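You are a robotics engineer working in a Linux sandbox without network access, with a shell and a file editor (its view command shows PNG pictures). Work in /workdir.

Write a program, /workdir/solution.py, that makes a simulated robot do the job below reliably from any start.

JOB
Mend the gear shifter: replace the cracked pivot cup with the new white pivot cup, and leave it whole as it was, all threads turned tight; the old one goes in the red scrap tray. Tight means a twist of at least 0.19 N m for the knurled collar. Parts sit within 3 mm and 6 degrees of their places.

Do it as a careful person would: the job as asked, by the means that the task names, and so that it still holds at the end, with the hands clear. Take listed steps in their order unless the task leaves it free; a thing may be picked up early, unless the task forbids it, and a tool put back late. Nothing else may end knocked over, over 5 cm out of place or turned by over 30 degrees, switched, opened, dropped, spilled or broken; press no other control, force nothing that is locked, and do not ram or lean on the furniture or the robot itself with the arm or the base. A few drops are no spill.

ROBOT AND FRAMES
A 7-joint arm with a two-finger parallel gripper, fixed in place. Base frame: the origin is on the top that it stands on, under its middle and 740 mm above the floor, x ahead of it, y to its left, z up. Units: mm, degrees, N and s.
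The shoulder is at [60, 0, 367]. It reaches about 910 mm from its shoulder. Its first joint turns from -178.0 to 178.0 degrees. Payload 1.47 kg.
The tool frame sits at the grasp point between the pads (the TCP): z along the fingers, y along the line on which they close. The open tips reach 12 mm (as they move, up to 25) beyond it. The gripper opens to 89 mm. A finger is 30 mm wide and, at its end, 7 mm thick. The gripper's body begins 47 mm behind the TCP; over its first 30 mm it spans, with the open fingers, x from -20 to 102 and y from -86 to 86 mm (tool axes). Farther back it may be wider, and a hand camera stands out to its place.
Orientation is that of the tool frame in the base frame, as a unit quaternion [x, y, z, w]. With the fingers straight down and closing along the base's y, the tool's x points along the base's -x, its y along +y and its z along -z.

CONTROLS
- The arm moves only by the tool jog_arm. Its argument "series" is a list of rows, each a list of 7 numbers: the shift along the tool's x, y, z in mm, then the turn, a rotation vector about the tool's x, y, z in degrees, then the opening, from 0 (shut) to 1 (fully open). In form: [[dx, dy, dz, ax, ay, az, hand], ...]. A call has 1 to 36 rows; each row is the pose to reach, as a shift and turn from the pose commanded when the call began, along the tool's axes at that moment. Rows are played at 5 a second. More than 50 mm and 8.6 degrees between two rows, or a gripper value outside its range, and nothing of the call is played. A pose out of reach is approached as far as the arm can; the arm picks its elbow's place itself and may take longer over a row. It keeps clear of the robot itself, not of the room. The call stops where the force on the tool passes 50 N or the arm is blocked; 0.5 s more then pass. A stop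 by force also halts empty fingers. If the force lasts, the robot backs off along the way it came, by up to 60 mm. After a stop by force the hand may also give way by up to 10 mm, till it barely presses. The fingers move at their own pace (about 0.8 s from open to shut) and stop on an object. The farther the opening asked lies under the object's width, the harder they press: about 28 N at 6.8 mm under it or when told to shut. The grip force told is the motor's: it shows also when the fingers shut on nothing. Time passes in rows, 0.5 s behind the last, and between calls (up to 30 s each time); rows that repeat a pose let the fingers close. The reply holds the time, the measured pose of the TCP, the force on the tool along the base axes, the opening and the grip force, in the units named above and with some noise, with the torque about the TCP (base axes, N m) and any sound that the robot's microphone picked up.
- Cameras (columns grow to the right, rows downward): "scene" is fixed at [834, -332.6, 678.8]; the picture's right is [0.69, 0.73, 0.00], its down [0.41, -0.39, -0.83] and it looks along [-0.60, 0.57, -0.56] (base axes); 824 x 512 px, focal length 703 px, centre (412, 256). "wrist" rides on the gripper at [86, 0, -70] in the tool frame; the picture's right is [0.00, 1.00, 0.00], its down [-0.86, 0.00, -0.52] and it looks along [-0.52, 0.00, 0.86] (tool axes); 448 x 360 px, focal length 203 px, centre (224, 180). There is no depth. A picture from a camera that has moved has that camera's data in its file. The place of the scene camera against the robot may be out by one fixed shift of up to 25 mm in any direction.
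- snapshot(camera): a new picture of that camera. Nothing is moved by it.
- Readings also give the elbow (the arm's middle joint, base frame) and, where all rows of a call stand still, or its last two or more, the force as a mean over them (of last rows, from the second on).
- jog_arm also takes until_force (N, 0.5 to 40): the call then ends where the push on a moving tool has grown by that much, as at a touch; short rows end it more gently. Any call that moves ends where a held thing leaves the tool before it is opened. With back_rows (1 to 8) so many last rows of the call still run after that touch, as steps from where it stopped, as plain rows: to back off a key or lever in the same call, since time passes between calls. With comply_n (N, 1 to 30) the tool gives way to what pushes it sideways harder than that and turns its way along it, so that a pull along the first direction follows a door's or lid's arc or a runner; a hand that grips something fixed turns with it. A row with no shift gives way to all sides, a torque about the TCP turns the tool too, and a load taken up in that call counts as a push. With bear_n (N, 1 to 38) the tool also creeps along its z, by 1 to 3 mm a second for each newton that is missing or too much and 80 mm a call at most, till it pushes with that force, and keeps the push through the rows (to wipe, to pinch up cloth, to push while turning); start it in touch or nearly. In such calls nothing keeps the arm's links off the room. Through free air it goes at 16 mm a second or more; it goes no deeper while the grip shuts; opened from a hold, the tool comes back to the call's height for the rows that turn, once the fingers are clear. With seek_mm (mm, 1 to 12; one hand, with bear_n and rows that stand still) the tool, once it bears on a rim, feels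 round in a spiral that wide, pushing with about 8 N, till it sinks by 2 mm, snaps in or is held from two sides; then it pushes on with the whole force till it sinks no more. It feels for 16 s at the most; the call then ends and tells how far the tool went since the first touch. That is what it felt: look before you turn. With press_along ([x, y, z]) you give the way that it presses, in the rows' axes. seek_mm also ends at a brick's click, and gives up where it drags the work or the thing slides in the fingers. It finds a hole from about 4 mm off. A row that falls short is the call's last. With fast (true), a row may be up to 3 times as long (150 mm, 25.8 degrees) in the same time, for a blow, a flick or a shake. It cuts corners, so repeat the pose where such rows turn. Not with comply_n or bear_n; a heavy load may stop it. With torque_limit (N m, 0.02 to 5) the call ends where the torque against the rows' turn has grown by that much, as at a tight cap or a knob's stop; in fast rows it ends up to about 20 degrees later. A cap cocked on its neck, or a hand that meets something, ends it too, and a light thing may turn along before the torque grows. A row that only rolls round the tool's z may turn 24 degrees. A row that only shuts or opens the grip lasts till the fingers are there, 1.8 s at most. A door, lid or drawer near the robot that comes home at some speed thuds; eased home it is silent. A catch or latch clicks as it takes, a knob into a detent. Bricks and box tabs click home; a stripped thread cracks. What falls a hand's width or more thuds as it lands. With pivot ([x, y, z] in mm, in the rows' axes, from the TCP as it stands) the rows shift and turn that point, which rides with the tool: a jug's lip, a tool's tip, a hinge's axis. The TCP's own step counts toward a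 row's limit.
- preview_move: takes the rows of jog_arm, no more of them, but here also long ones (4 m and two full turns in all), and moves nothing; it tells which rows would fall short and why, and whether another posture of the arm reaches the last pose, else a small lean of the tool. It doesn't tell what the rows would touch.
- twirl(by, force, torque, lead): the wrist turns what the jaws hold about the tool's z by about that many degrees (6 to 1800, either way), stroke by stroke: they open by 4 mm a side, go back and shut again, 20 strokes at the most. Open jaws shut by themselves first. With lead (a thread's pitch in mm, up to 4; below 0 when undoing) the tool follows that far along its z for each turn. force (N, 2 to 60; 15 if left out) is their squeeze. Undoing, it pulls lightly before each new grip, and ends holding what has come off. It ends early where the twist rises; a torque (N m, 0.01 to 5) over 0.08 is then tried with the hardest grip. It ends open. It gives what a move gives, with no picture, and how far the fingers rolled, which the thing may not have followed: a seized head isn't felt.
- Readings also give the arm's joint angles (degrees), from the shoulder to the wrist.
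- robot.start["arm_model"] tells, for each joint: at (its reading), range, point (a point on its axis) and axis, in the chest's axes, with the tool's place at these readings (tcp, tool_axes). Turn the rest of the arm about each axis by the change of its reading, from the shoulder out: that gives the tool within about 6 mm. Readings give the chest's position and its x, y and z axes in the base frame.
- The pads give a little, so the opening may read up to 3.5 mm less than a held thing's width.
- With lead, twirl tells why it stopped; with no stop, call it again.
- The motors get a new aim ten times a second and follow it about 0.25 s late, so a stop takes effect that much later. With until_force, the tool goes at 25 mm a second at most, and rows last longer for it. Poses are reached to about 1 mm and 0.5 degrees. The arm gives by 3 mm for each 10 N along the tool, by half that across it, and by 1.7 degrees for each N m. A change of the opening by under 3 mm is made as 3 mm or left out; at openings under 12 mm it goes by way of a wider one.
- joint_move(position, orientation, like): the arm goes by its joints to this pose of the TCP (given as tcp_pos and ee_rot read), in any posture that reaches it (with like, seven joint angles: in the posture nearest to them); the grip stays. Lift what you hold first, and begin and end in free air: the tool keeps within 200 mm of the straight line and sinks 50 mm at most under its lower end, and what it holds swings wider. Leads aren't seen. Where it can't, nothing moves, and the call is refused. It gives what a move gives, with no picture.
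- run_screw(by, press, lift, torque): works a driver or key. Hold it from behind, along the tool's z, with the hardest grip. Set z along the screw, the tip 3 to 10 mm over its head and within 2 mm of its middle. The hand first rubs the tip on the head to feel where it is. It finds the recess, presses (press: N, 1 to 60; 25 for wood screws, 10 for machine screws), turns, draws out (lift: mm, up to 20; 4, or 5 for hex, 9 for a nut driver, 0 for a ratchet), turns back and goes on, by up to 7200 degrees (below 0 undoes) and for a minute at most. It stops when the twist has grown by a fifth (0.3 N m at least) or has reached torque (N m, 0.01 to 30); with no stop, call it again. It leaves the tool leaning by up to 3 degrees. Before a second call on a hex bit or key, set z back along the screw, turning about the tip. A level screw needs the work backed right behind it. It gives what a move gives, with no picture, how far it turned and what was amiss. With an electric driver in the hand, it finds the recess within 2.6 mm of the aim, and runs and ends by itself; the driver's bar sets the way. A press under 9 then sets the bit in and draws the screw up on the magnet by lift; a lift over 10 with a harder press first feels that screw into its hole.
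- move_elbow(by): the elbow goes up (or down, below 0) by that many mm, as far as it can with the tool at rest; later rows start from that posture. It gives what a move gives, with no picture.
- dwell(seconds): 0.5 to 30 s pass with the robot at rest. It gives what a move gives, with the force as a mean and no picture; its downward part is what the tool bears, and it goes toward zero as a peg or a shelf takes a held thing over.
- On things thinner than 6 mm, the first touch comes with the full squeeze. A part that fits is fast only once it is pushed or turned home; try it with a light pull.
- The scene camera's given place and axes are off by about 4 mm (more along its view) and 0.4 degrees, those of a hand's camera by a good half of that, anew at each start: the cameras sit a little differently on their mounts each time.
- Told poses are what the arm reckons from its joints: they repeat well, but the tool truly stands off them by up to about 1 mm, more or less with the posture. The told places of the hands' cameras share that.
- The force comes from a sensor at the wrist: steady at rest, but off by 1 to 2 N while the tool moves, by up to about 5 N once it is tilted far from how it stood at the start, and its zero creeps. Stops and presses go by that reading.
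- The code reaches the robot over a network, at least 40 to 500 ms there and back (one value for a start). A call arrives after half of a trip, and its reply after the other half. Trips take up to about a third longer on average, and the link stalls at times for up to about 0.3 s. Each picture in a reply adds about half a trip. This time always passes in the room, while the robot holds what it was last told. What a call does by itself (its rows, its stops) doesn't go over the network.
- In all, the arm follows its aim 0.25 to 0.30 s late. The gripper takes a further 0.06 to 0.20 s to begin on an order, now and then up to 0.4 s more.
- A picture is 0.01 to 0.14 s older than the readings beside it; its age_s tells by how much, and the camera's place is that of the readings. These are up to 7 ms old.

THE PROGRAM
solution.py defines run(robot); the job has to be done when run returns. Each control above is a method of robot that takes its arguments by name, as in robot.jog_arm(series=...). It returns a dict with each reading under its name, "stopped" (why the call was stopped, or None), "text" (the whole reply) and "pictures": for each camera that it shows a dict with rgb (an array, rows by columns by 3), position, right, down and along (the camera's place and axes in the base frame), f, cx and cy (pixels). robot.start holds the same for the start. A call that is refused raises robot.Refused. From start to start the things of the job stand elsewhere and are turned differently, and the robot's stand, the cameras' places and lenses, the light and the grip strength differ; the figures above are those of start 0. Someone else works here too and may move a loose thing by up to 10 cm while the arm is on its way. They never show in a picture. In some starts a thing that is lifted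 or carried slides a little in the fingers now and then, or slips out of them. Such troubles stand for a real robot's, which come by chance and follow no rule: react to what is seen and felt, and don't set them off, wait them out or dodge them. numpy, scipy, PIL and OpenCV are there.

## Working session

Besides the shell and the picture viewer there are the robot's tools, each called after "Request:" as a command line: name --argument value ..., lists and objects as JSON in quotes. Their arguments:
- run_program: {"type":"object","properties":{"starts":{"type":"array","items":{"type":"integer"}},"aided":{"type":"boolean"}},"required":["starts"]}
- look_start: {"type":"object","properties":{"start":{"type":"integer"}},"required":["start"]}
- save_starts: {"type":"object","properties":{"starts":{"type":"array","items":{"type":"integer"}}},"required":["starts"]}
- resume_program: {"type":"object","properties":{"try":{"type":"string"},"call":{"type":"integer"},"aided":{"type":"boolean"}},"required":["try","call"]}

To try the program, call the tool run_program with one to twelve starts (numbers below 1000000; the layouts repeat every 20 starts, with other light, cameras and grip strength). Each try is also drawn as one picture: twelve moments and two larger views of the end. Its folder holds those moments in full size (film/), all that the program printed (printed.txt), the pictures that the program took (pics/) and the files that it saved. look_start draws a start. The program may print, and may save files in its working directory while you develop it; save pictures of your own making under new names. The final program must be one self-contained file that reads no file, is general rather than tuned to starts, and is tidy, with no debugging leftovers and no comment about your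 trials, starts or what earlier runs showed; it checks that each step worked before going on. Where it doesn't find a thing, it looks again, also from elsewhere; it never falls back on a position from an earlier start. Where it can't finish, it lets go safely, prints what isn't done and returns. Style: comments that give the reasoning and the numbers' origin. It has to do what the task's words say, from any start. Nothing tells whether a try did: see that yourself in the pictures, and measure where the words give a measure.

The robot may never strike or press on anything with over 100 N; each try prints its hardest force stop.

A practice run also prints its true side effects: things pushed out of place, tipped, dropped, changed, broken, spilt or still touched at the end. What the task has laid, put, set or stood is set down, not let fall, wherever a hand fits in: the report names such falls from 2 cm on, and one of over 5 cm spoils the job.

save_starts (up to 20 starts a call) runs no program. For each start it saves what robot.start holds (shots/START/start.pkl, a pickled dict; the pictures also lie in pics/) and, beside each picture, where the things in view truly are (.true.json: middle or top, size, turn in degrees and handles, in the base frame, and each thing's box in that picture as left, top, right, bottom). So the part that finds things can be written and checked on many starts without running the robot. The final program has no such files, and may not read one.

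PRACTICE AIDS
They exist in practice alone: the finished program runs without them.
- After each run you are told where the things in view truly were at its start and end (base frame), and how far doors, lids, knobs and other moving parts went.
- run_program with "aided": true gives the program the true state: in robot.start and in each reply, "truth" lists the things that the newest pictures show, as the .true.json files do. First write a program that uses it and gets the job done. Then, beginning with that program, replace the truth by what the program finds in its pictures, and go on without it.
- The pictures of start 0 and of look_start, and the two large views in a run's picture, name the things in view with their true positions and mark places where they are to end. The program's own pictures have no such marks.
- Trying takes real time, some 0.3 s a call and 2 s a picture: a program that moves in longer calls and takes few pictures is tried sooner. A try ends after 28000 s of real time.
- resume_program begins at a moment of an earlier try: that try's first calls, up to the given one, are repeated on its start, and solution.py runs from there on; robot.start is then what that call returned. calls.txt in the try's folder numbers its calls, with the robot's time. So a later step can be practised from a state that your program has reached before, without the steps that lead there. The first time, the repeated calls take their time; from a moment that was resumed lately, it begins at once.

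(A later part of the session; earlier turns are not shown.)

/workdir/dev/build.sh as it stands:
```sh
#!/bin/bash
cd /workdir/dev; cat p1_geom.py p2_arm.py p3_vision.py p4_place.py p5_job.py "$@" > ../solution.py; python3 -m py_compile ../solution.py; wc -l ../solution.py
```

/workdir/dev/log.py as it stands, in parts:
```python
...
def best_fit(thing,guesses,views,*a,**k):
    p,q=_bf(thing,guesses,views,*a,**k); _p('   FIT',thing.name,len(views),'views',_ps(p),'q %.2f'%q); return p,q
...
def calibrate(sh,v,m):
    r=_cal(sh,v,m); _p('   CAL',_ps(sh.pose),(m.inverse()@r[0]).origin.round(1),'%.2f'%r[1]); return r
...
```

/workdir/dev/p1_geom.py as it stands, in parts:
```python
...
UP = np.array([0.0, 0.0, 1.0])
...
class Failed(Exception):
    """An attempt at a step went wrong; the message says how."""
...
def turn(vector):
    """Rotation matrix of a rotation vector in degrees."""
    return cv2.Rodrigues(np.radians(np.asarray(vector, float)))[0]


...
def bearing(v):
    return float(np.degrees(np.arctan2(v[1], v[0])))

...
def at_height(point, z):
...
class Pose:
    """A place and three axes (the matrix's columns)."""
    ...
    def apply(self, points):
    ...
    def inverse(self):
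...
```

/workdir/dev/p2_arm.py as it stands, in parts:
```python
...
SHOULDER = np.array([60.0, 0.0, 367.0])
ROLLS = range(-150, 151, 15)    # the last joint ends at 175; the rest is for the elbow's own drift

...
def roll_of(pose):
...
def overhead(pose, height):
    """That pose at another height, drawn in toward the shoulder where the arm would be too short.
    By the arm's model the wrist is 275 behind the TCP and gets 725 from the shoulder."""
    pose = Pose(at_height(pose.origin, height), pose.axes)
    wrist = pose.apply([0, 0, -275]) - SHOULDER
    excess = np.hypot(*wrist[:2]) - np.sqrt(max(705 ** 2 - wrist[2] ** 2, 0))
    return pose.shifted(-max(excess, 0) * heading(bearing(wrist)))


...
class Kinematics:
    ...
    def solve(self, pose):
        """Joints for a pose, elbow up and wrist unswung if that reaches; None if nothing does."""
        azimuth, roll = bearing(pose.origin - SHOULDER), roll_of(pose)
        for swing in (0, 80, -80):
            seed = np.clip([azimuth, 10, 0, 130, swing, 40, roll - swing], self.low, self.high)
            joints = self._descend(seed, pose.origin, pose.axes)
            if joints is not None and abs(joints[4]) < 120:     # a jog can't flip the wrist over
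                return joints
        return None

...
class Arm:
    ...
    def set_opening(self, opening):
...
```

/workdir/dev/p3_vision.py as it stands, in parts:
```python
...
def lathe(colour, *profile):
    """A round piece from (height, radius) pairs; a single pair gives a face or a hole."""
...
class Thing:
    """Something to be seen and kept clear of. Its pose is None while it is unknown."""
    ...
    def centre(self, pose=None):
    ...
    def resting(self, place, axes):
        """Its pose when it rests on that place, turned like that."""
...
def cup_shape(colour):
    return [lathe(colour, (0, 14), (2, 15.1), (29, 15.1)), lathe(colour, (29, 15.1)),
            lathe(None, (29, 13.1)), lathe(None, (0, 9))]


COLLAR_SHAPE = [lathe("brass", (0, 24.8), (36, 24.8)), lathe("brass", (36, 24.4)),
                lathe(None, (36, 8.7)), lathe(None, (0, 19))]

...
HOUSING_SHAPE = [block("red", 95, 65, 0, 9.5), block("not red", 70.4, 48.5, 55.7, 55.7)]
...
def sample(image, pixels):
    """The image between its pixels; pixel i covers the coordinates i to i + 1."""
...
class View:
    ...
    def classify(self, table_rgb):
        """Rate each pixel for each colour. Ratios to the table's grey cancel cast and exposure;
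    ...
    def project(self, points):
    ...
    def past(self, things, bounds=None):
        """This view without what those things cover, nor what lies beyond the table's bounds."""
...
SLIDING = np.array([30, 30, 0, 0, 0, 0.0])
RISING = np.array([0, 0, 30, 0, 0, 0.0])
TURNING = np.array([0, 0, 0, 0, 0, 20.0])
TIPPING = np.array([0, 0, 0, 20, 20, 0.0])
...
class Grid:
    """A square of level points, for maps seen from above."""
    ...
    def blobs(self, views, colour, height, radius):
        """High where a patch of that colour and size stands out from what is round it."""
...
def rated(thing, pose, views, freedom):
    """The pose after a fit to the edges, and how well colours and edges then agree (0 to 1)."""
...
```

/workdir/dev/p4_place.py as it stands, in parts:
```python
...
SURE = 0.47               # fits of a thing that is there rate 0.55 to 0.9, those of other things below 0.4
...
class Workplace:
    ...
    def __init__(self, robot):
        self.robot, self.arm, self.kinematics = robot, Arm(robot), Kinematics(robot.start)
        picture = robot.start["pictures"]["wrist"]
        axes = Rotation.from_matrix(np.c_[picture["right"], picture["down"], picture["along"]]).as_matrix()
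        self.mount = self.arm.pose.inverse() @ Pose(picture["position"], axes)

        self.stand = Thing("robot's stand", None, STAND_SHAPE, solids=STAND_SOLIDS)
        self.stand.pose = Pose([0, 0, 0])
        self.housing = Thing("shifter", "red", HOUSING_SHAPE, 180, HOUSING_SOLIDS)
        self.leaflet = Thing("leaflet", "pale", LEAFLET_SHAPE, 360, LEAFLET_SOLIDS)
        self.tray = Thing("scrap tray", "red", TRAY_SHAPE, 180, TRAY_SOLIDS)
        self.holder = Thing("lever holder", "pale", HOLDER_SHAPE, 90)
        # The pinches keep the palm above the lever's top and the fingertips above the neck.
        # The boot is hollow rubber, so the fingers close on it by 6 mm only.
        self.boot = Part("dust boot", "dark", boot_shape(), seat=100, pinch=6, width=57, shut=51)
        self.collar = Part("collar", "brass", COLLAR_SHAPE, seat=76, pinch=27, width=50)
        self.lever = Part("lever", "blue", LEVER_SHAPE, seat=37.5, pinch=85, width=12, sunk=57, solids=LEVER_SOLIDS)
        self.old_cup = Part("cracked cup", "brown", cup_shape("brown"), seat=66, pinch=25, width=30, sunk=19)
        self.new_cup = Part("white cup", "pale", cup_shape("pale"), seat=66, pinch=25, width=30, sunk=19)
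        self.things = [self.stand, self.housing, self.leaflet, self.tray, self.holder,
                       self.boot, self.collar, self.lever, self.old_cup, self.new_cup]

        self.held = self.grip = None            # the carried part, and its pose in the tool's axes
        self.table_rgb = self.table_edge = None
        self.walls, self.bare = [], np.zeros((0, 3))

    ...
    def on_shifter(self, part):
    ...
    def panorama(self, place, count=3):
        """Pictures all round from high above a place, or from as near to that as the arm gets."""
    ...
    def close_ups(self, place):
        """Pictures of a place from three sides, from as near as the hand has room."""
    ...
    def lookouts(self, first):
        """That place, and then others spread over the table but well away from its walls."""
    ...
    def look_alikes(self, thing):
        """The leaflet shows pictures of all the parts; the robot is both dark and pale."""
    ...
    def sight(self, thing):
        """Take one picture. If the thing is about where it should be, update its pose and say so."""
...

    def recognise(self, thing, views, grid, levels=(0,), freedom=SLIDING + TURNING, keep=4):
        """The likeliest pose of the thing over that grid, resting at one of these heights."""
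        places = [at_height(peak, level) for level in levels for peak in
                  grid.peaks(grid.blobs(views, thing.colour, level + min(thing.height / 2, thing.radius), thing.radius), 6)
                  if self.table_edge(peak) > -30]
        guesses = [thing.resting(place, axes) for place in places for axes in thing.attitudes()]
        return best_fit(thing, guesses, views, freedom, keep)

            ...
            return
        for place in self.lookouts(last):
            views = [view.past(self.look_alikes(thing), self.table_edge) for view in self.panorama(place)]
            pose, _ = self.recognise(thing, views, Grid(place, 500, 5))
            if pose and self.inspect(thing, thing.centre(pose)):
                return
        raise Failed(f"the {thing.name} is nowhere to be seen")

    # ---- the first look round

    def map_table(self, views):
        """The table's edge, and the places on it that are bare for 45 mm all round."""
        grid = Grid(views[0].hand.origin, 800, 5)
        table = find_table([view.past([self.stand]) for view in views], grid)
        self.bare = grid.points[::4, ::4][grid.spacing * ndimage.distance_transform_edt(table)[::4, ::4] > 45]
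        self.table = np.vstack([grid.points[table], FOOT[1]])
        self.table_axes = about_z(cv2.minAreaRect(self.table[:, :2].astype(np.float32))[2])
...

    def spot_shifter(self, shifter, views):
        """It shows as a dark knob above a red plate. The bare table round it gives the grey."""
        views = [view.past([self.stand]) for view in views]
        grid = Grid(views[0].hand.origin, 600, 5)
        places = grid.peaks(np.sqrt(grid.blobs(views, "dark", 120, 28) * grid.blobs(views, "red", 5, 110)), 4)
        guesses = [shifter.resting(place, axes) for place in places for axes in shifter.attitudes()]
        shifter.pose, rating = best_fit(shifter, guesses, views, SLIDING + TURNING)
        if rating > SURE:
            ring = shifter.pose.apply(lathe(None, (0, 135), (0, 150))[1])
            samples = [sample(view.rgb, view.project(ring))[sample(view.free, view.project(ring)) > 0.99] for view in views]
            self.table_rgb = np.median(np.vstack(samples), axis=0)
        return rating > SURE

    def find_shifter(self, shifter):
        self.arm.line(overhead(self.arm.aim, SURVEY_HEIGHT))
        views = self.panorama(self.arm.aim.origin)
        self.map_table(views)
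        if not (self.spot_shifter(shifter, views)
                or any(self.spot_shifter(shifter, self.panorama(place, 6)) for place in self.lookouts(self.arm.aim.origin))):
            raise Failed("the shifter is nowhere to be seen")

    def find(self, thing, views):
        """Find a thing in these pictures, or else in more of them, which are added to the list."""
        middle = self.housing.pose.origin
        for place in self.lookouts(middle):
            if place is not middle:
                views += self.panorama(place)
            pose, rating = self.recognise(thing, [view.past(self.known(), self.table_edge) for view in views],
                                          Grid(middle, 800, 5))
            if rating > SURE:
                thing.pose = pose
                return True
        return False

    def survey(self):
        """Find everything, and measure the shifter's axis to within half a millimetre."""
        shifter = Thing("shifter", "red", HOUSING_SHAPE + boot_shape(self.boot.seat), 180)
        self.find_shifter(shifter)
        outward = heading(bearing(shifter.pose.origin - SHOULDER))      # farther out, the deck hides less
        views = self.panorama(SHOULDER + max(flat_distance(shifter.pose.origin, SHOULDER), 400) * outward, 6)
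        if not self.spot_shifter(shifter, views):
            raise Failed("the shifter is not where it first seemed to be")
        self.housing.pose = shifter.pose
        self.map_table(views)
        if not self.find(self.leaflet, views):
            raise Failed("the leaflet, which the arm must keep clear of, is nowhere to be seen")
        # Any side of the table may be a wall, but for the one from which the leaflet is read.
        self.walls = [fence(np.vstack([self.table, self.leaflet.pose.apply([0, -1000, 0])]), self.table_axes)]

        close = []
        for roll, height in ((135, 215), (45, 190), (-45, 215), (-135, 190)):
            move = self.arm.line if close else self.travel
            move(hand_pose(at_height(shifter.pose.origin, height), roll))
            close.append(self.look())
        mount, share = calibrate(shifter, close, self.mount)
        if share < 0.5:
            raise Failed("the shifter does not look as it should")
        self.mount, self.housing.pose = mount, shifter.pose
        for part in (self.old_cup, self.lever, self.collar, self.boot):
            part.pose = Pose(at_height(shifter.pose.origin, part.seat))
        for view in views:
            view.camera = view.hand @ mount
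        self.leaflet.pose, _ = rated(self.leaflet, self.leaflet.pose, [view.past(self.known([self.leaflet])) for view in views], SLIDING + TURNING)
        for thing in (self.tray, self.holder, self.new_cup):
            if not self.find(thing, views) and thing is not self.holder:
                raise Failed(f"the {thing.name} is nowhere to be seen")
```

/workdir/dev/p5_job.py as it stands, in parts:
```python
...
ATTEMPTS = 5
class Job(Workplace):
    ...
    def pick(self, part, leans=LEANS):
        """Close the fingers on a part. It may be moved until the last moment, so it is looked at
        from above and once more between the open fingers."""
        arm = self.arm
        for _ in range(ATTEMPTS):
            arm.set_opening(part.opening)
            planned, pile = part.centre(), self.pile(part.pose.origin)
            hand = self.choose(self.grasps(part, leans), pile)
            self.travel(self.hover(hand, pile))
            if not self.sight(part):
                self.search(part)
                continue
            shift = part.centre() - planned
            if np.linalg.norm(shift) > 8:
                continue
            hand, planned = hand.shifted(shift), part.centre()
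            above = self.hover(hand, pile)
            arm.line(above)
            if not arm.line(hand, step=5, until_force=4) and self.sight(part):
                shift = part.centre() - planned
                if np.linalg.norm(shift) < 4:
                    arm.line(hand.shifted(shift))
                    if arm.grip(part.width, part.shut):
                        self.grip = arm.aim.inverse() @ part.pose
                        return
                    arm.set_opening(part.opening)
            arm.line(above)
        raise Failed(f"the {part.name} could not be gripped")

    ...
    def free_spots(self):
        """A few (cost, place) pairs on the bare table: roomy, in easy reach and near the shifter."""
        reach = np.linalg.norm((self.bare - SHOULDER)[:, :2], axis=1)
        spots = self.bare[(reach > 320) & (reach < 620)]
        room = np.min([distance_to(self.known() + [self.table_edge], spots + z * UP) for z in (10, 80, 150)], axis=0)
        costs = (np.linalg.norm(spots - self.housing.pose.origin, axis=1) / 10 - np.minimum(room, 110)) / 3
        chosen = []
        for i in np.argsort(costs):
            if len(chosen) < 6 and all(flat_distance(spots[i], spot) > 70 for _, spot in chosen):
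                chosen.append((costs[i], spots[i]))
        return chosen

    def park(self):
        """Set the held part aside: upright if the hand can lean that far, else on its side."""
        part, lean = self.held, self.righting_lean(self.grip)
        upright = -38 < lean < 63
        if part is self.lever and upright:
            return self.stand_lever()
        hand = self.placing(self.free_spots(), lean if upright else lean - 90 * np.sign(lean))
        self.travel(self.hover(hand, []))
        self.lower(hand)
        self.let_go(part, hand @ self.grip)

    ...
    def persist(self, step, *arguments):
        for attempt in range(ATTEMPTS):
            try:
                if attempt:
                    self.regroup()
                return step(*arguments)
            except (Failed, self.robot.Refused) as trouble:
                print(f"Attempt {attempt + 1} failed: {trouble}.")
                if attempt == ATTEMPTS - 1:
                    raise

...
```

View /workdir/dev/a.png

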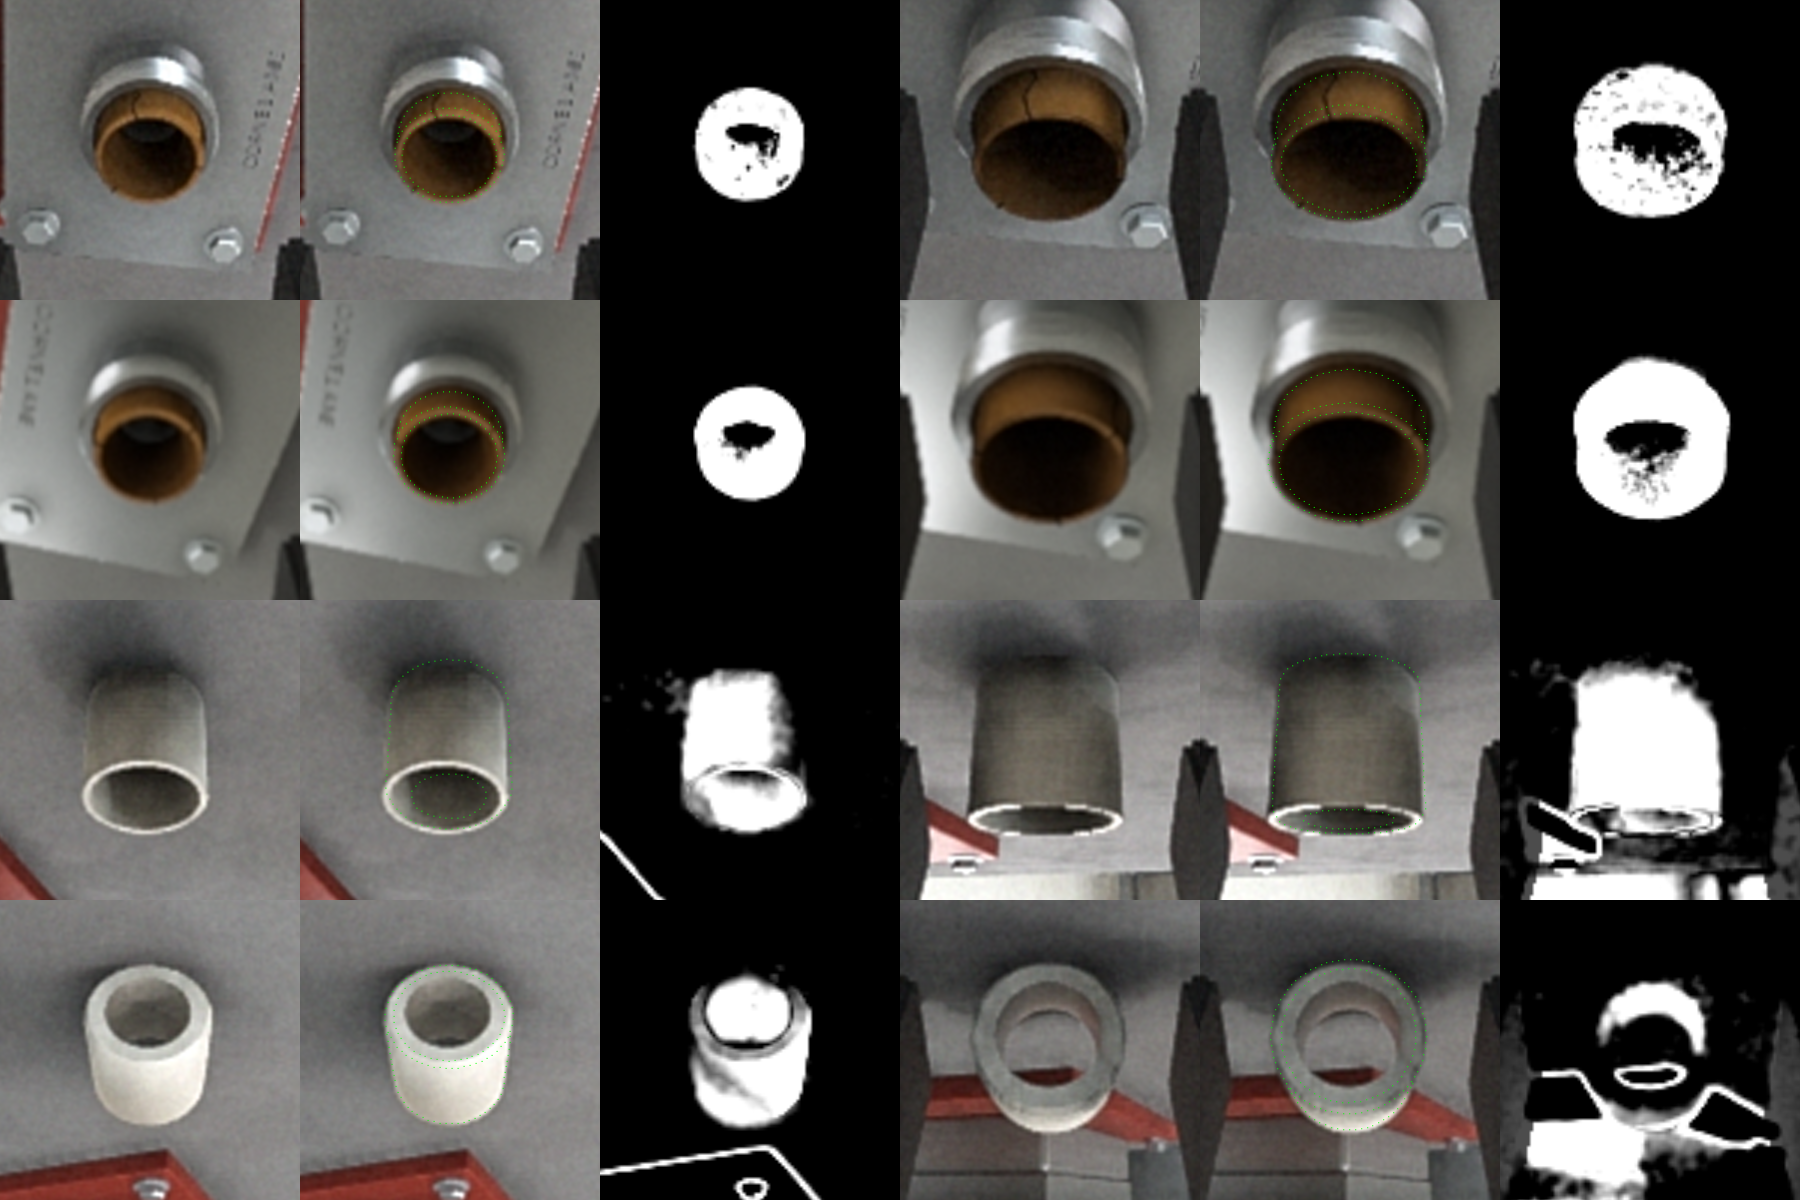

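```bash
cd /workdir/dev; python3 - <<'E'
def sub(f,a,b):
    s=open(f).read(); assert s.count(a)==1,(f,a,s.count(a)); open(f,'w').write(s.replace(a,b))
def span(f,a,b,new):
    s=open(f).read(); i=s.index(a); j=s.index(b,i) if b else len(s); open(f,'w').write(s[:i]+new+s[j:])
sub('p3_vision.py','''    return [lathe(colour, (0, 14), (2, 15.1), (29, 15.1)), lathe(colour, (29, 15.1)),
            lathe(None, (29, 13.1)), lathe(None, (0, 9))]''','''    return [lathe(colour, (0, 14.7), (2, 15.1), (29, 15.1)),
            lathe(colour, (29, 15.1)), lathe(None, (29, 13.1)), lathe(colour, (0, 14.7)), lathe(None, (0, 10.2))]''')
sub('p3_vision.py','''COLLAR_SHAPE = [lathe("brass", (0, 24.8), (36, 24.8)), lathe("brass", (36, 24.4)),
                lathe(None, (36, 8.7)), lathe(None, (0, 19))]''','''COLLAR_SHAPE = [lathe("brass", (0, 24.8), (36, 24.8)),
                lathe("brass", (36, 24.4)), lathe(None, (36, 8.7)), lathe("brass", (0, 24.4)), lathe(None, (0, 19))]''')
sub('p2_arm.py','''        azimuth, roll = bearing(pose.origin - SHOULDER), roll_of(pose)
''','''        if np.linalg.norm(pose.apply(WRIST) - SHOULDER) > WRIST_REACH:
            return None
        azimuth, roll = bearing(pose.origin - SHOULDER), roll_of(pose)
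''')
sub('p2_arm.py','''ROLLS = range''','''WRIST, WRIST_REACH = [0, 0, -275], 725      # in tool axes, and from the shoulder: by the arm's model
ROLLS = range''')
sub('p2_arm.py','''too short.
    By the arm's model the wrist is 275 behind the TCP and gets 725 from the shoulder."""''','''too short."""''')
sub('p2_arm.py','pose.apply([0, 0, -275])','pose.apply(WRIST)')
sub('p2_arm.py','705 ** 2','(WRIST_REACH - 20) ** 2')
span('p4_place.py','    def recognise(','    # ---- the first look round','''    def recognise(self, thing, views, grid, attitudes, levels=(0,), freedom=SLIDING + TURNING, keep=4):
        """The likeliest pose of the thing over that grid, resting at one of these heights."""
        guesses = [thing.pose] if thing.pose else []
        for level in levels:
            for axes in attitudes:
                height = thing.centre(thing.resting(level * UP, axes))[2]
                peaks = grid.peaks(grid.blobs(views, thing.colour, height, thing.radius), 6)
                guesses += [thing.resting(peak + level * UP, axes) for peak in peaks if self.table_edge(peak) > -30]
        return best_fit(thing, guesses, views, freedom, keep)

    def inspect(self, thing, place):
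        """Measure from close by how a thing stands, leans or lies at about that place."""
        views = [view.past(self.look_alikes(thing)) for view in self.close_ups(place)]
        grid, level = Grid(place, 140, 4), SLIDING + TURNING
        if isinstance(thing, Part):                     # it may also have fallen onto something
            pose, _ = self.recognise(thing, views, grid, thing.attitudes(), (0, 50), level + RISING, 10)
            results = []
            # Only its holes tell a part's ends apart. More freedom has to earn a clearly better fit.
            for guess in (pose, pose @ Pose([0, 0, thing.height], turn([180, 0, 0]))):
                on_table = thing.resting(at_height(thing.centre(guess), 0), guess.axes)
                results += [(0.08, *rated(thing, on_table, views, level)),
                            (0.04, *rated(thing, guess, views, level + RISING)),
                            (0.00, *rated(thing, guess, views, level + RISING + TIPPING))]
            _, pose, rating = max(results, key=lambda result: result[0] + result[2])
        else:
            pose, rating = self.recognise(thing, views, grid, thing.attitudes())
        if rating > SURE:
            thing.pose = pose
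        return rating > SURE

    def search(self, thing):
        """Find a thing that has fallen or been moved: first where it last was, then all over."""
        last = thing.centre()
        if self.inspect(thing, last):
            return
        for place in self.lookouts(last):
            views = [view.past(self.look_alikes(thing), self.table_edge) for view in self.panorama(place)]
            pose, rating = self.recognise(thing, views, Grid(place, 500, 5), thing.attitudes())
            if rating > SURE / 2 and self.inspect(thing, thing.centre(pose)):
                return
        raise Failed(f"the {thing.name} is nowhere to be seen")

''')
span('p4_place.py','    def spot_shifter(','    def find_shifter(','''    def refit_mount(self, shifter, views):
        """The told place of the camera is some mm out. True if the shifter's outline then fits."""
        mount, share = calibrate(shifter, [view.past([self.stand]) for view in views], self.told_mount)
        if share < 0.55:                                # 0.7 to 0.9 on the real shifter
            return False
        self.mount = mount
        return True

    def spot_shifter(self, shifter, views):
        """It shows as a dark knob above a red plate. The bare table round it gives the grey."""
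        views = [view.past([self.stand]) for view in views]
        grid = Grid(views[0].hand.origin, 600, 5)
        places = grid.peaks(np.sqrt(grid.blobs(views, "dark", 120, 28) * grid.blobs(views, "red", 5, 110)), 4)
        guesses = [shifter.resting(place, axes) for place in places for axes in shifter.attitudes()]
        shifter.pose, rating = best_fit(shifter, guesses, views, SLIDING + TURNING)
        if rating < 0.35 or not self.refit_mount(shifter, views):
            return False
        ring = shifter.pose.apply(lathe(None, (0, 135), (0, 150))[1])
        samples = [sample(view.rgb, view.project(ring))[sample(view.free, view.project(ring)) > 0.99] for view in views]
        self.table_rgb = np.median(np.vstack(samples), axis=0)
        return True

    def update(self, views):
        for view in views:
            view.camera = view.hand @ self.mount
            view.classify(self.table_rgb)

''')
sub('p4_place.py','self.mount = self.arm.pose.inverse()','self.mount = self.told_mount = self.arm.pose.inverse()')
sub('p4_place.py','''        """Find a thing in these pictures, or else in more of them, which are added to the list."""
        middle = self.housing.pose.origin
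''','''        """Find a thing in these pictures, or else in more of them, which are added to the list.
        From this far, only the place of a small part can be told, not which way up it is."""
        middle = self.housing.pose.origin
        attitudes = thing.attitudes() if thing.symmetry else [np.eye(3)]
''')
sub('p4_place.py','Grid(middle, 800, 5))','Grid(middle, 800, 5), attitudes)')
sub('p4_place.py','''        self.housing.pose = shifter.pose
        self.map_table(views)''','''        self.housing.pose = shifter.pose
        self.update(views)
        self.map_table(views)''')
span('p4_place.py','        mount, share = calibrate(shifter, close','        for thing in (self.tray, self.holder','''        if not self.refit_mount(shifter, close):
            raise Failed("the shifter does not look as it should")
        self.housing.pose = shifter.pose
        for part in (self.old_cup, self.lever, self.collar, self.boot):
            part.pose = Pose(at_height(shifter.pose.origin, part.seat))
        self.update(views)
''')
sub('p4_place.py','''        shifter = Thing("shifter", "red", HOUSING_SHAPE + boot''','''        for thing in self.things[1:]:
            thing.pose = None
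        shifter = Thing("shifter", "red", HOUSING_SHAPE + boot''')
sub('p5_job.py','''        for _ in range(ATTEMPTS):
            arm.set_opening(part.opening)''','''        for attempt in range(ATTEMPTS):
            arm.set_opening(part.opening)''')
sub('p5_job.py','''and self.sight(part):
                shift''','''and (self.on_shifter(part) or self.sight(part) or attempt > 1):
                shift''')
sub('p5_job.py','-38 < lean < 63','-38 < lean < 66')
sub('p5_job.py','np.minimum(room, 110)','np.minimum(room, 130)')
E
cat > ed.py <<'E'
def sub(f,a,b):
    s=open(f).read(); assert s.count(a)==1,(f,a,s.count(a)); open(f,'w').write(s.replace(a,b))
def span(f,a,b,new):
    s=open(f).read(); i=s.index(a); j=s.index(b,i) if b else len(s); open(f,'w').write(s[:i]+new+s[j:])
E
./build.sh log.py
```

```text
1462 ../solution.py
```

Request:
run_program --starts '[22,23,25,26,29,31,32,55,57,58,44,48]' --aided true

```text
start 22: the program ran to its end; ended at 497 s after 274 calls; force stops 0; side effects: none; picture: runs/012_start22/film.png
truly, at the start (base frame, mm): white pivot cup middle [541.0, 140.0, 15.0], turned 7.0 degrees; shift lever middle [380.0, 40.0, 102.0], turned 0.0 degrees; rubber dust boot middle [380.0, 40.0, 121.0], turned 0.0 degrees; knurled collar middle [380.0, 40.0, 94.0], turned 0.0 degrees; scrap top [60.0, 310.0, 4.0], turned 0.0 degrees; leaflet middle [420.0, 420.0, 133.0], turned -2.0 degrees
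truly, at the end (base frame, mm): shift lever middle [380.0, 40.0, 102.0], turned -1.0 degrees; rubber dust boot middle [380.0, 40.0, 121.0], turned 1.0 degrees; knurled collar middle [380.0, 40.0, 94.0], turned -129.0 degrees; cracked pivot cup middle [58.0, 312.0, 19.0], turned 83.0 degrees; scrap top [60.0, 310.0, 4.0], turned 0.0 degrees; lever holder middle [650.0, 60.0, 20.0], turned 0.0 degrees; leaflet middle [420.0, 420.0, 133.0], turned -2.0 degrees
Done: put back the dust boot.
cpu 18 snaps 35

start 23: the program ran to its end; ended at 543 s after 271 calls; force stops 0; side effects: none; picture: runs/012_start23/film.png
truly, at the start (base frame, mm): white pivot cup middle [670.0, -259.0, 15.0], turned 41.0 degrees; shift lever middle [262.0, -134.0, 102.0], turned -45.0 degrees; rubber dust boot middle [262.0, -134.0, 121.0], turned -45.0 degrees; knurled collar middle [262.0, -134.0, 94.0], turned -45.0 degrees; lever holder middle [467.0, -311.0, 20.0], turned -45.0 degrees
truly, at the end (base frame, mm): shift lever middle [262.0, -134.0, 102.0], turned -45.0 degrees; rubber dust boot middle [262.0, -134.0, 121.0], turned -45.0 degrees; knurled collar middle [262.0, -134.0, 94.0], turned -178.0 degrees; cracked pivot cup middle [243.0, 266.0, 19.0], turned -31.0 degrees; scrap top [226.0, 283.0, 4.0], turned -45.0 degrees; leaflet middle [510.0, 3.0, 133.0], turned -49.0 degrees; lever holder middle [467.0, -311.0, 20.0], turned -45.0 degrees
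Done: put back the dust boot.
cpu 31 snaps 35

start 25: the program ran to its end; ended at 514 s after 274 calls; force stops 0; side effects: none; picture: runs/012_start25/film.png
truly, at the start (base frame, mm): white pivot cup middle [330.0, 108.0, 15.0], turned 102.0 degrees; shift lever middle [470.0, 210.0, 102.0], turned 180.0 degrees; rubber dust boot middle [470.0, 210.0, 121.0], turned 180.0 degrees; knurled collar middle [470.0, 210.0, 94.0], turned 180.0 degrees; scrap top [790.0, -60.0, 4.0], turned 180.0 degrees; leaflet middle [457.0, -132.0, 133.0], turned -168.0 degrees
truly, at the end (base frame, mm): shift lever middle [470.0, 210.0, 102.0], turned 180.0 degrees; rubber dust boot middle [470.0, 210.0, 121.0], turned -179.0 degrees; knurled collar middle [470.0, 210.0, 94.0], turned 46.0 degrees; cracked pivot cup middle [769.0, -60.0, 19.0], turned 148.0 degrees; scrap top [790.0, -60.0, 4.0], turned 180.0 degrees; lever holder middle [200.0, 190.0, 20.0], turned 180.0 degrees; leaflet middle [457.0, -132.0, 133.0], turned -168.0 degrees
Done: put back the dust boot.
cpu 28 snaps 35

start 26: the program ran to its end; ended at 543 s after 279 calls; force stops 0; side effects: none; picture: runs/012_start26/film.png
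truly, at the start (base frame, mm): white pivot cup middle [137.0, -495.0, 15.0], turned 123.0 degrees; shift lever middle [-10.0, -380.0, 102.0], turned -90.0 degrees; rubber dust boot middle [-10.0, -380.0, 121.0], turned -90.0 degrees; knurled collar middle [-10.0, -380.0, 94.0], turned -90.0 degrees; scrap top [260.0, -60.0, 4.0], turned -90.0 degrees
truly, at the end (base frame, mm): shift lever middle [-10.0, -380.0, 102.0], turned -89.0 degrees; rubber dust boot middle [-10.0, -380.0, 121.0], turned -91.0 degrees; knurled collar middle [-10.0, -380.0, 94.0], turned 132.0 degrees; cracked pivot cup middle [262.0, -58.0, 19.0], turned -6.0 degrees; scrap top [260.0, -60.0, 4.0], turned -90.0 degrees; lever holder middle [10.0, -650.0, 20.0], turned -90.0 degrees; leaflet middle [312.0, -489.0, 133.0], turned -89.0 degrees
Done: put back the dust boot.
cpu 20 snaps 37

start 29: the program ran to its end; ended at 531 s after 273 calls; force stops 0; side effects: none; picture: runs/012_start29/film.png
truly, at the start (base frame, mm): white pivot cup middle [606.0, 166.0, 15.0], turned 135.0 degrees; shift lever middle [330.0, 40.0, 102.0], turned 0.0 degrees; rubber dust boot middle [330.0, 40.0, 121.0], turned 0.0 degrees; knurled collar middle [330.0, 40.0, 94.0], turned 0.0 degrees; scrap top [10.0, 310.0, 4.0], turned 0.0 degrees; lever holder middle [600.0, 60.0, 20.0], turned 0.0 degrees; leaflet middle [338.0, 416.0, 133.0], turned 0.0 degrees
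truly, at the end (base frame, mm): shift lever middle [330.0, 40.0, 102.0], turned 0.0 degrees; rubber dust boot middle [330.0, 40.0, 121.0], turned 1.0 degrees; knurled collar middle [330.0, 40.0, 94.0], turned -131.0 degrees; cracked pivot cup middle [9.0, 310.0, 19.0], turned 91.0 degrees; scrap top [10.0, 310.0, 4.0], turned 0.0 degrees; lever holder middle [600.0, 60.0, 20.0], turned 0.0 degrees; leaflet middle [338.0, 416.0, 133.0], turned 0.0 degrees
Done: put back the dust boot.
cpu 19 snaps 35

start 31: the program ran to its end; ended at 541 s after 271 calls; force stops 0; side effects: none; picture: runs/012_start31/film.png
truly, at the start (base frame, mm): white pivot cup middle [386.0, -110.0, 15.0], turned 7.0 degrees; shift lever middle [262.0, -134.0, 102.0], turned -45.0 degrees; rubber dust boot middle [262.0, -134.0, 121.0], turned -45.0 degrees; knurled collar middle [262.0, -134.0, 94.0], turned -45.0 degrees; scrap top [226.0, 283.0, 4.0], turned -45.0 degrees; lever holder middle [467.0, -311.0, 20.0], turned -45.0 degrees
truly, at the end (base frame, mm): shift lever middle [262.0, -134.0, 102.0], turned -45.0 degrees; rubber dust boot middle [262.0, -134.0, 121.0], turned -45.0 degrees; knurled collar middle [262.0, -134.0, 94.0], turned -177.0 degrees; cracked pivot cup middle [228.0, 281.0, 19.0], turned -57.0 degrees; scrap top [226.0, 283.0, 4.0], turned -45.0 degrees; leaflet middle [554.0, -14.0, 133.0], turned -54.0 degrees; lever holder middle [467.0, -311.0, 20.0], turned -45.0 degrees
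Done: put back the dust boot.
cpu 32 snaps 35

start 32: the program ran to its end; ended at 540 s after 272 calls; force stops 0; side effects: none; picture: runs/012_start32/film.png
truly, at the start (base frame, mm): white pivot cup middle [516.0, 22.0, 15.0], turned -66.0 degrees; shift lever middle [330.0, -10.0, 102.0], turned 0.0 degrees; rubber dust boot middle [330.0, -10.0, 121.0], turned 0.0 degrees; knurled collar middle [330.0, -10.0, 94.0], turned 0.0 degrees; leaflet middle [454.0, 305.0, 133.0], turned -10.0 degrees; lever holder middle [600.0, 10.0, 20.0], turned 0.0 degrees
truly, at the end (base frame, mm): shift lever middle [330.0, -10.0, 102.0], turned 5.0 degrees; rubber dust boot middle [330.0, -10.0, 121.0], turned 4.0 degrees; knurled collar middle [330.0, -10.0, 94.0], turned -129.0 degrees; cracked pivot cup middle [9.0, 277.0, 19.0], turned 87.0 degrees; lever holder middle [600.0, 10.0, 20.0], turned 0.0 degrees; leaflet middle [454.0, 305.0, 133.0], turned -10.0 degrees
Done: put back the dust boot.
cpu 26 snaps 35

start 55: the program ran to its end; ended at 594 s after 286 calls; force stops 0; side effects: none; picture: runs/012_start55/film.png
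truly, at the start (base frame, mm): white pivot cup middle [267.0, 133.0, 15.0], turned -78.0 degrees; shift lever middle [254.0, 410.0, 102.0], turned -135.0 degrees; rubber dust boot middle [254.0, 410.0, 121.0], turned -135.0 degrees; knurled collar middle [254.0, 410.0, 94.0], turned -135.0 degrees; scrap top [672.0, 446.0, 4.0], turned -135.0 degrees; lever holder middle [78.0, 205.0, 20.0], turned -135.0 degrees; leaflet middle [499.0, 172.0, 133.0], turned -134.0 degrees
truly, at the end (base frame, mm): shift lever middle [254.0, 411.0, 102.0], turned -135.0 degrees; rubber dust boot middle [254.0, 410.0, 121.0], turned -134.0 degrees; knurled collar middle [254.0, 410.0, 94.0], turned 95.0 degrees; cracked pivot cup middle [644.0, 414.0, 19.0], turned -149.0 degrees; scrap top [672.0, 446.0, 4.0], turned -135.0 degrees; lever holder middle [78.0, 205.0, 20.0], turned -135.0 degrees; leaflet middle [499.0, 172.0, 133.0], turned -134.0 degrees
Done: put back the dust boot.
cpu 33 snaps 38

start 57: the program ran to its end; ended at 546 s after 292 calls; force stops 0; side effects: none; picture: runs/012_start57/film.png
truly, at the start (base frame, mm): white pivot cup middle [-6.0, -284.0, 15.0], turned 104.0 degrees; shift lever middle [481.0, -184.0, 102.0], turned 135.0 degrees; rubber dust boot middle [481.0, -184.0, 121.0], turned 135.0 degrees; knurled collar middle [481.0, -184.0, 94.0], turned 135.0 degrees; scrap top [516.0, -601.0, 4.0], turned 135.0 degrees; leaflet middle [210.0, -443.0, 133.0], turned 132.0 degrees
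truly, at the end (base frame, mm): shift lever middle [481.0, -184.0, 102.0], turned 135.0 degrees; rubber dust boot middle [481.0, -184.0, 121.0], turned 135.0 degrees; knurled collar middle [481.0, -184.0, 94.0], turned 4.0 degrees; lever holder middle [276.0, -7.0, 20.0], turned 135.0 degrees; leaflet middle [210.0, -443.0, 133.0], turned 132.0 degrees
Done: put back the dust boot.
cpu 36 snaps 38

start 58: the program ran to its end; ended at 544 s after 272 calls; force stops 0; side effects: none; picture: runs/012_start58/film.png
truly, at the start (base frame, mm): white pivot cup middle [376.0, 209.0, 15.0], turned 114.0 degrees; shift lever middle [380.0, 90.0, 102.0], turned 0.0 degrees; rubber dust boot middle [380.0, 90.0, 121.0], turned 0.0 degrees; knurled collar middle [380.0, 90.0, 94.0], turned 0.0 degrees; scrap top [60.0, 360.0, 4.0], turned 0.0 degrees; leaflet middle [506.0, 388.0, 133.0], turned 14.0 degrees; red scrap tray middle [60.0, 360.0, 15.0], turned 0.0 degrees
truly, at the end (base frame, mm): shift lever middle [380.0, 90.0, 102.0], turned 0.0 degrees; rubber dust boot middle [379.0, 90.0, 121.0], turned 0.0 degrees; knurled collar middle [380.0, 90.0, 94.0], turned -136.0 degrees; cracked pivot cup middle [59.0, 362.0, 19.0], turned 74.0 degrees; scrap top [60.0, 360.0, 4.0], turned 0.0 degrees; leaflet middle [506.0, 388.0, 133.0], turned 14.0 degrees; lever holder middle [650.0, 110.0, 20.0], turned 0.0 degrees
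Done: put back the dust boot.
cpu 19 snaps 35

start 44: the program ran to its end; ended at 549 s after 271 calls; force stops 0; side effects: none; picture: runs/012_start44/film.png
truly, at the start (base frame, mm): white pivot cup middle [205.0, -513.0, 15.0], turned 29.0 degrees; shift lever middle [-10.0, -380.0, 102.0], turned -90.0 degrees; rubber dust boot middle [-10.0, -380.0, 121.0], turned -90.0 degrees; knurled collar middle [-10.0, -380.0, 94.0], turned -90.0 degrees; scrap top [260.0, -60.0, 4.0], turned -90.0 degrees; leaflet middle [366.0, -404.0, 133.0], turned -93.0 degrees
truly, at the end (base frame, mm): shift lever middle [-10.0, -380.0, 102.0], turned -90.0 degrees; rubber dust boot middle [-10.0, -380.0, 121.0], turned -89.0 degrees; knurled collar middle [-10.0, -380.0, 94.0], turned 136.0 degrees; cracked pivot cup middle [262.0, -59.0, 19.0], turned -7.0 degrees; scrap top [260.0, -60.0, 4.0], turned -90.0 degrees; lever holder middle [10.0, -650.0, 20.0], turned -90.0 degrees; leaflet middle [366.0, -404.0, 133.0], turned -93.0 degrees
Done: put back the dust boot.
cpu 19 snaps 35

start 48: the program ran to its end; ended at 790 s after 343 calls; force stops 0; side effects: none; picture: runs/012_start48/film.png
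truly, at the start (base frame, mm): white pivot cup middle [91.0, -697.0, 15.0], turned -178.0 degrees; shift lever middle [-10.0, -380.0, 102.0], turned -90.0 degrees; rubber dust boot middle [-10.0, -380.0, 121.0], turned -90.0 degrees; knurled collar middle [-10.0, -380.0, 94.0], turned -90.0 degrees; scrap top [260.0, -60.0, 4.0], turned -90.0 degrees; lever holder middle [10.0, -650.0, 20.0], turned -90.0 degrees
truly, at the end (base frame, mm): shift lever middle [-10.0, -380.0, 102.0], turned -84.0 degrees; rubber dust boot middle [-10.0, -381.0, 121.0], turned -93.0 degrees; knurled collar middle [-10.0, -380.0, 94.0], turned 136.0 degrees; cracked pivot cup middle [263.0, -59.0, 19.0], turned -7.0 degrees; scrap top [260.0, -60.0, 4.0], turned -90.0 degrees; lever holder middle [6.0, -647.0, 20.0], turned -90.0 degrees; leaflet middle [337.0, -400.0, 133.0], turned -99.0 degrees
Attempt 1 failed: the arm fell short (out of reach).
Attempt 1 failed: the lever caught on its way down.
Attempt 2 failed: the lever caught on its way down.
Done: put back the dust boot.
cpu 22 snaps 43
```

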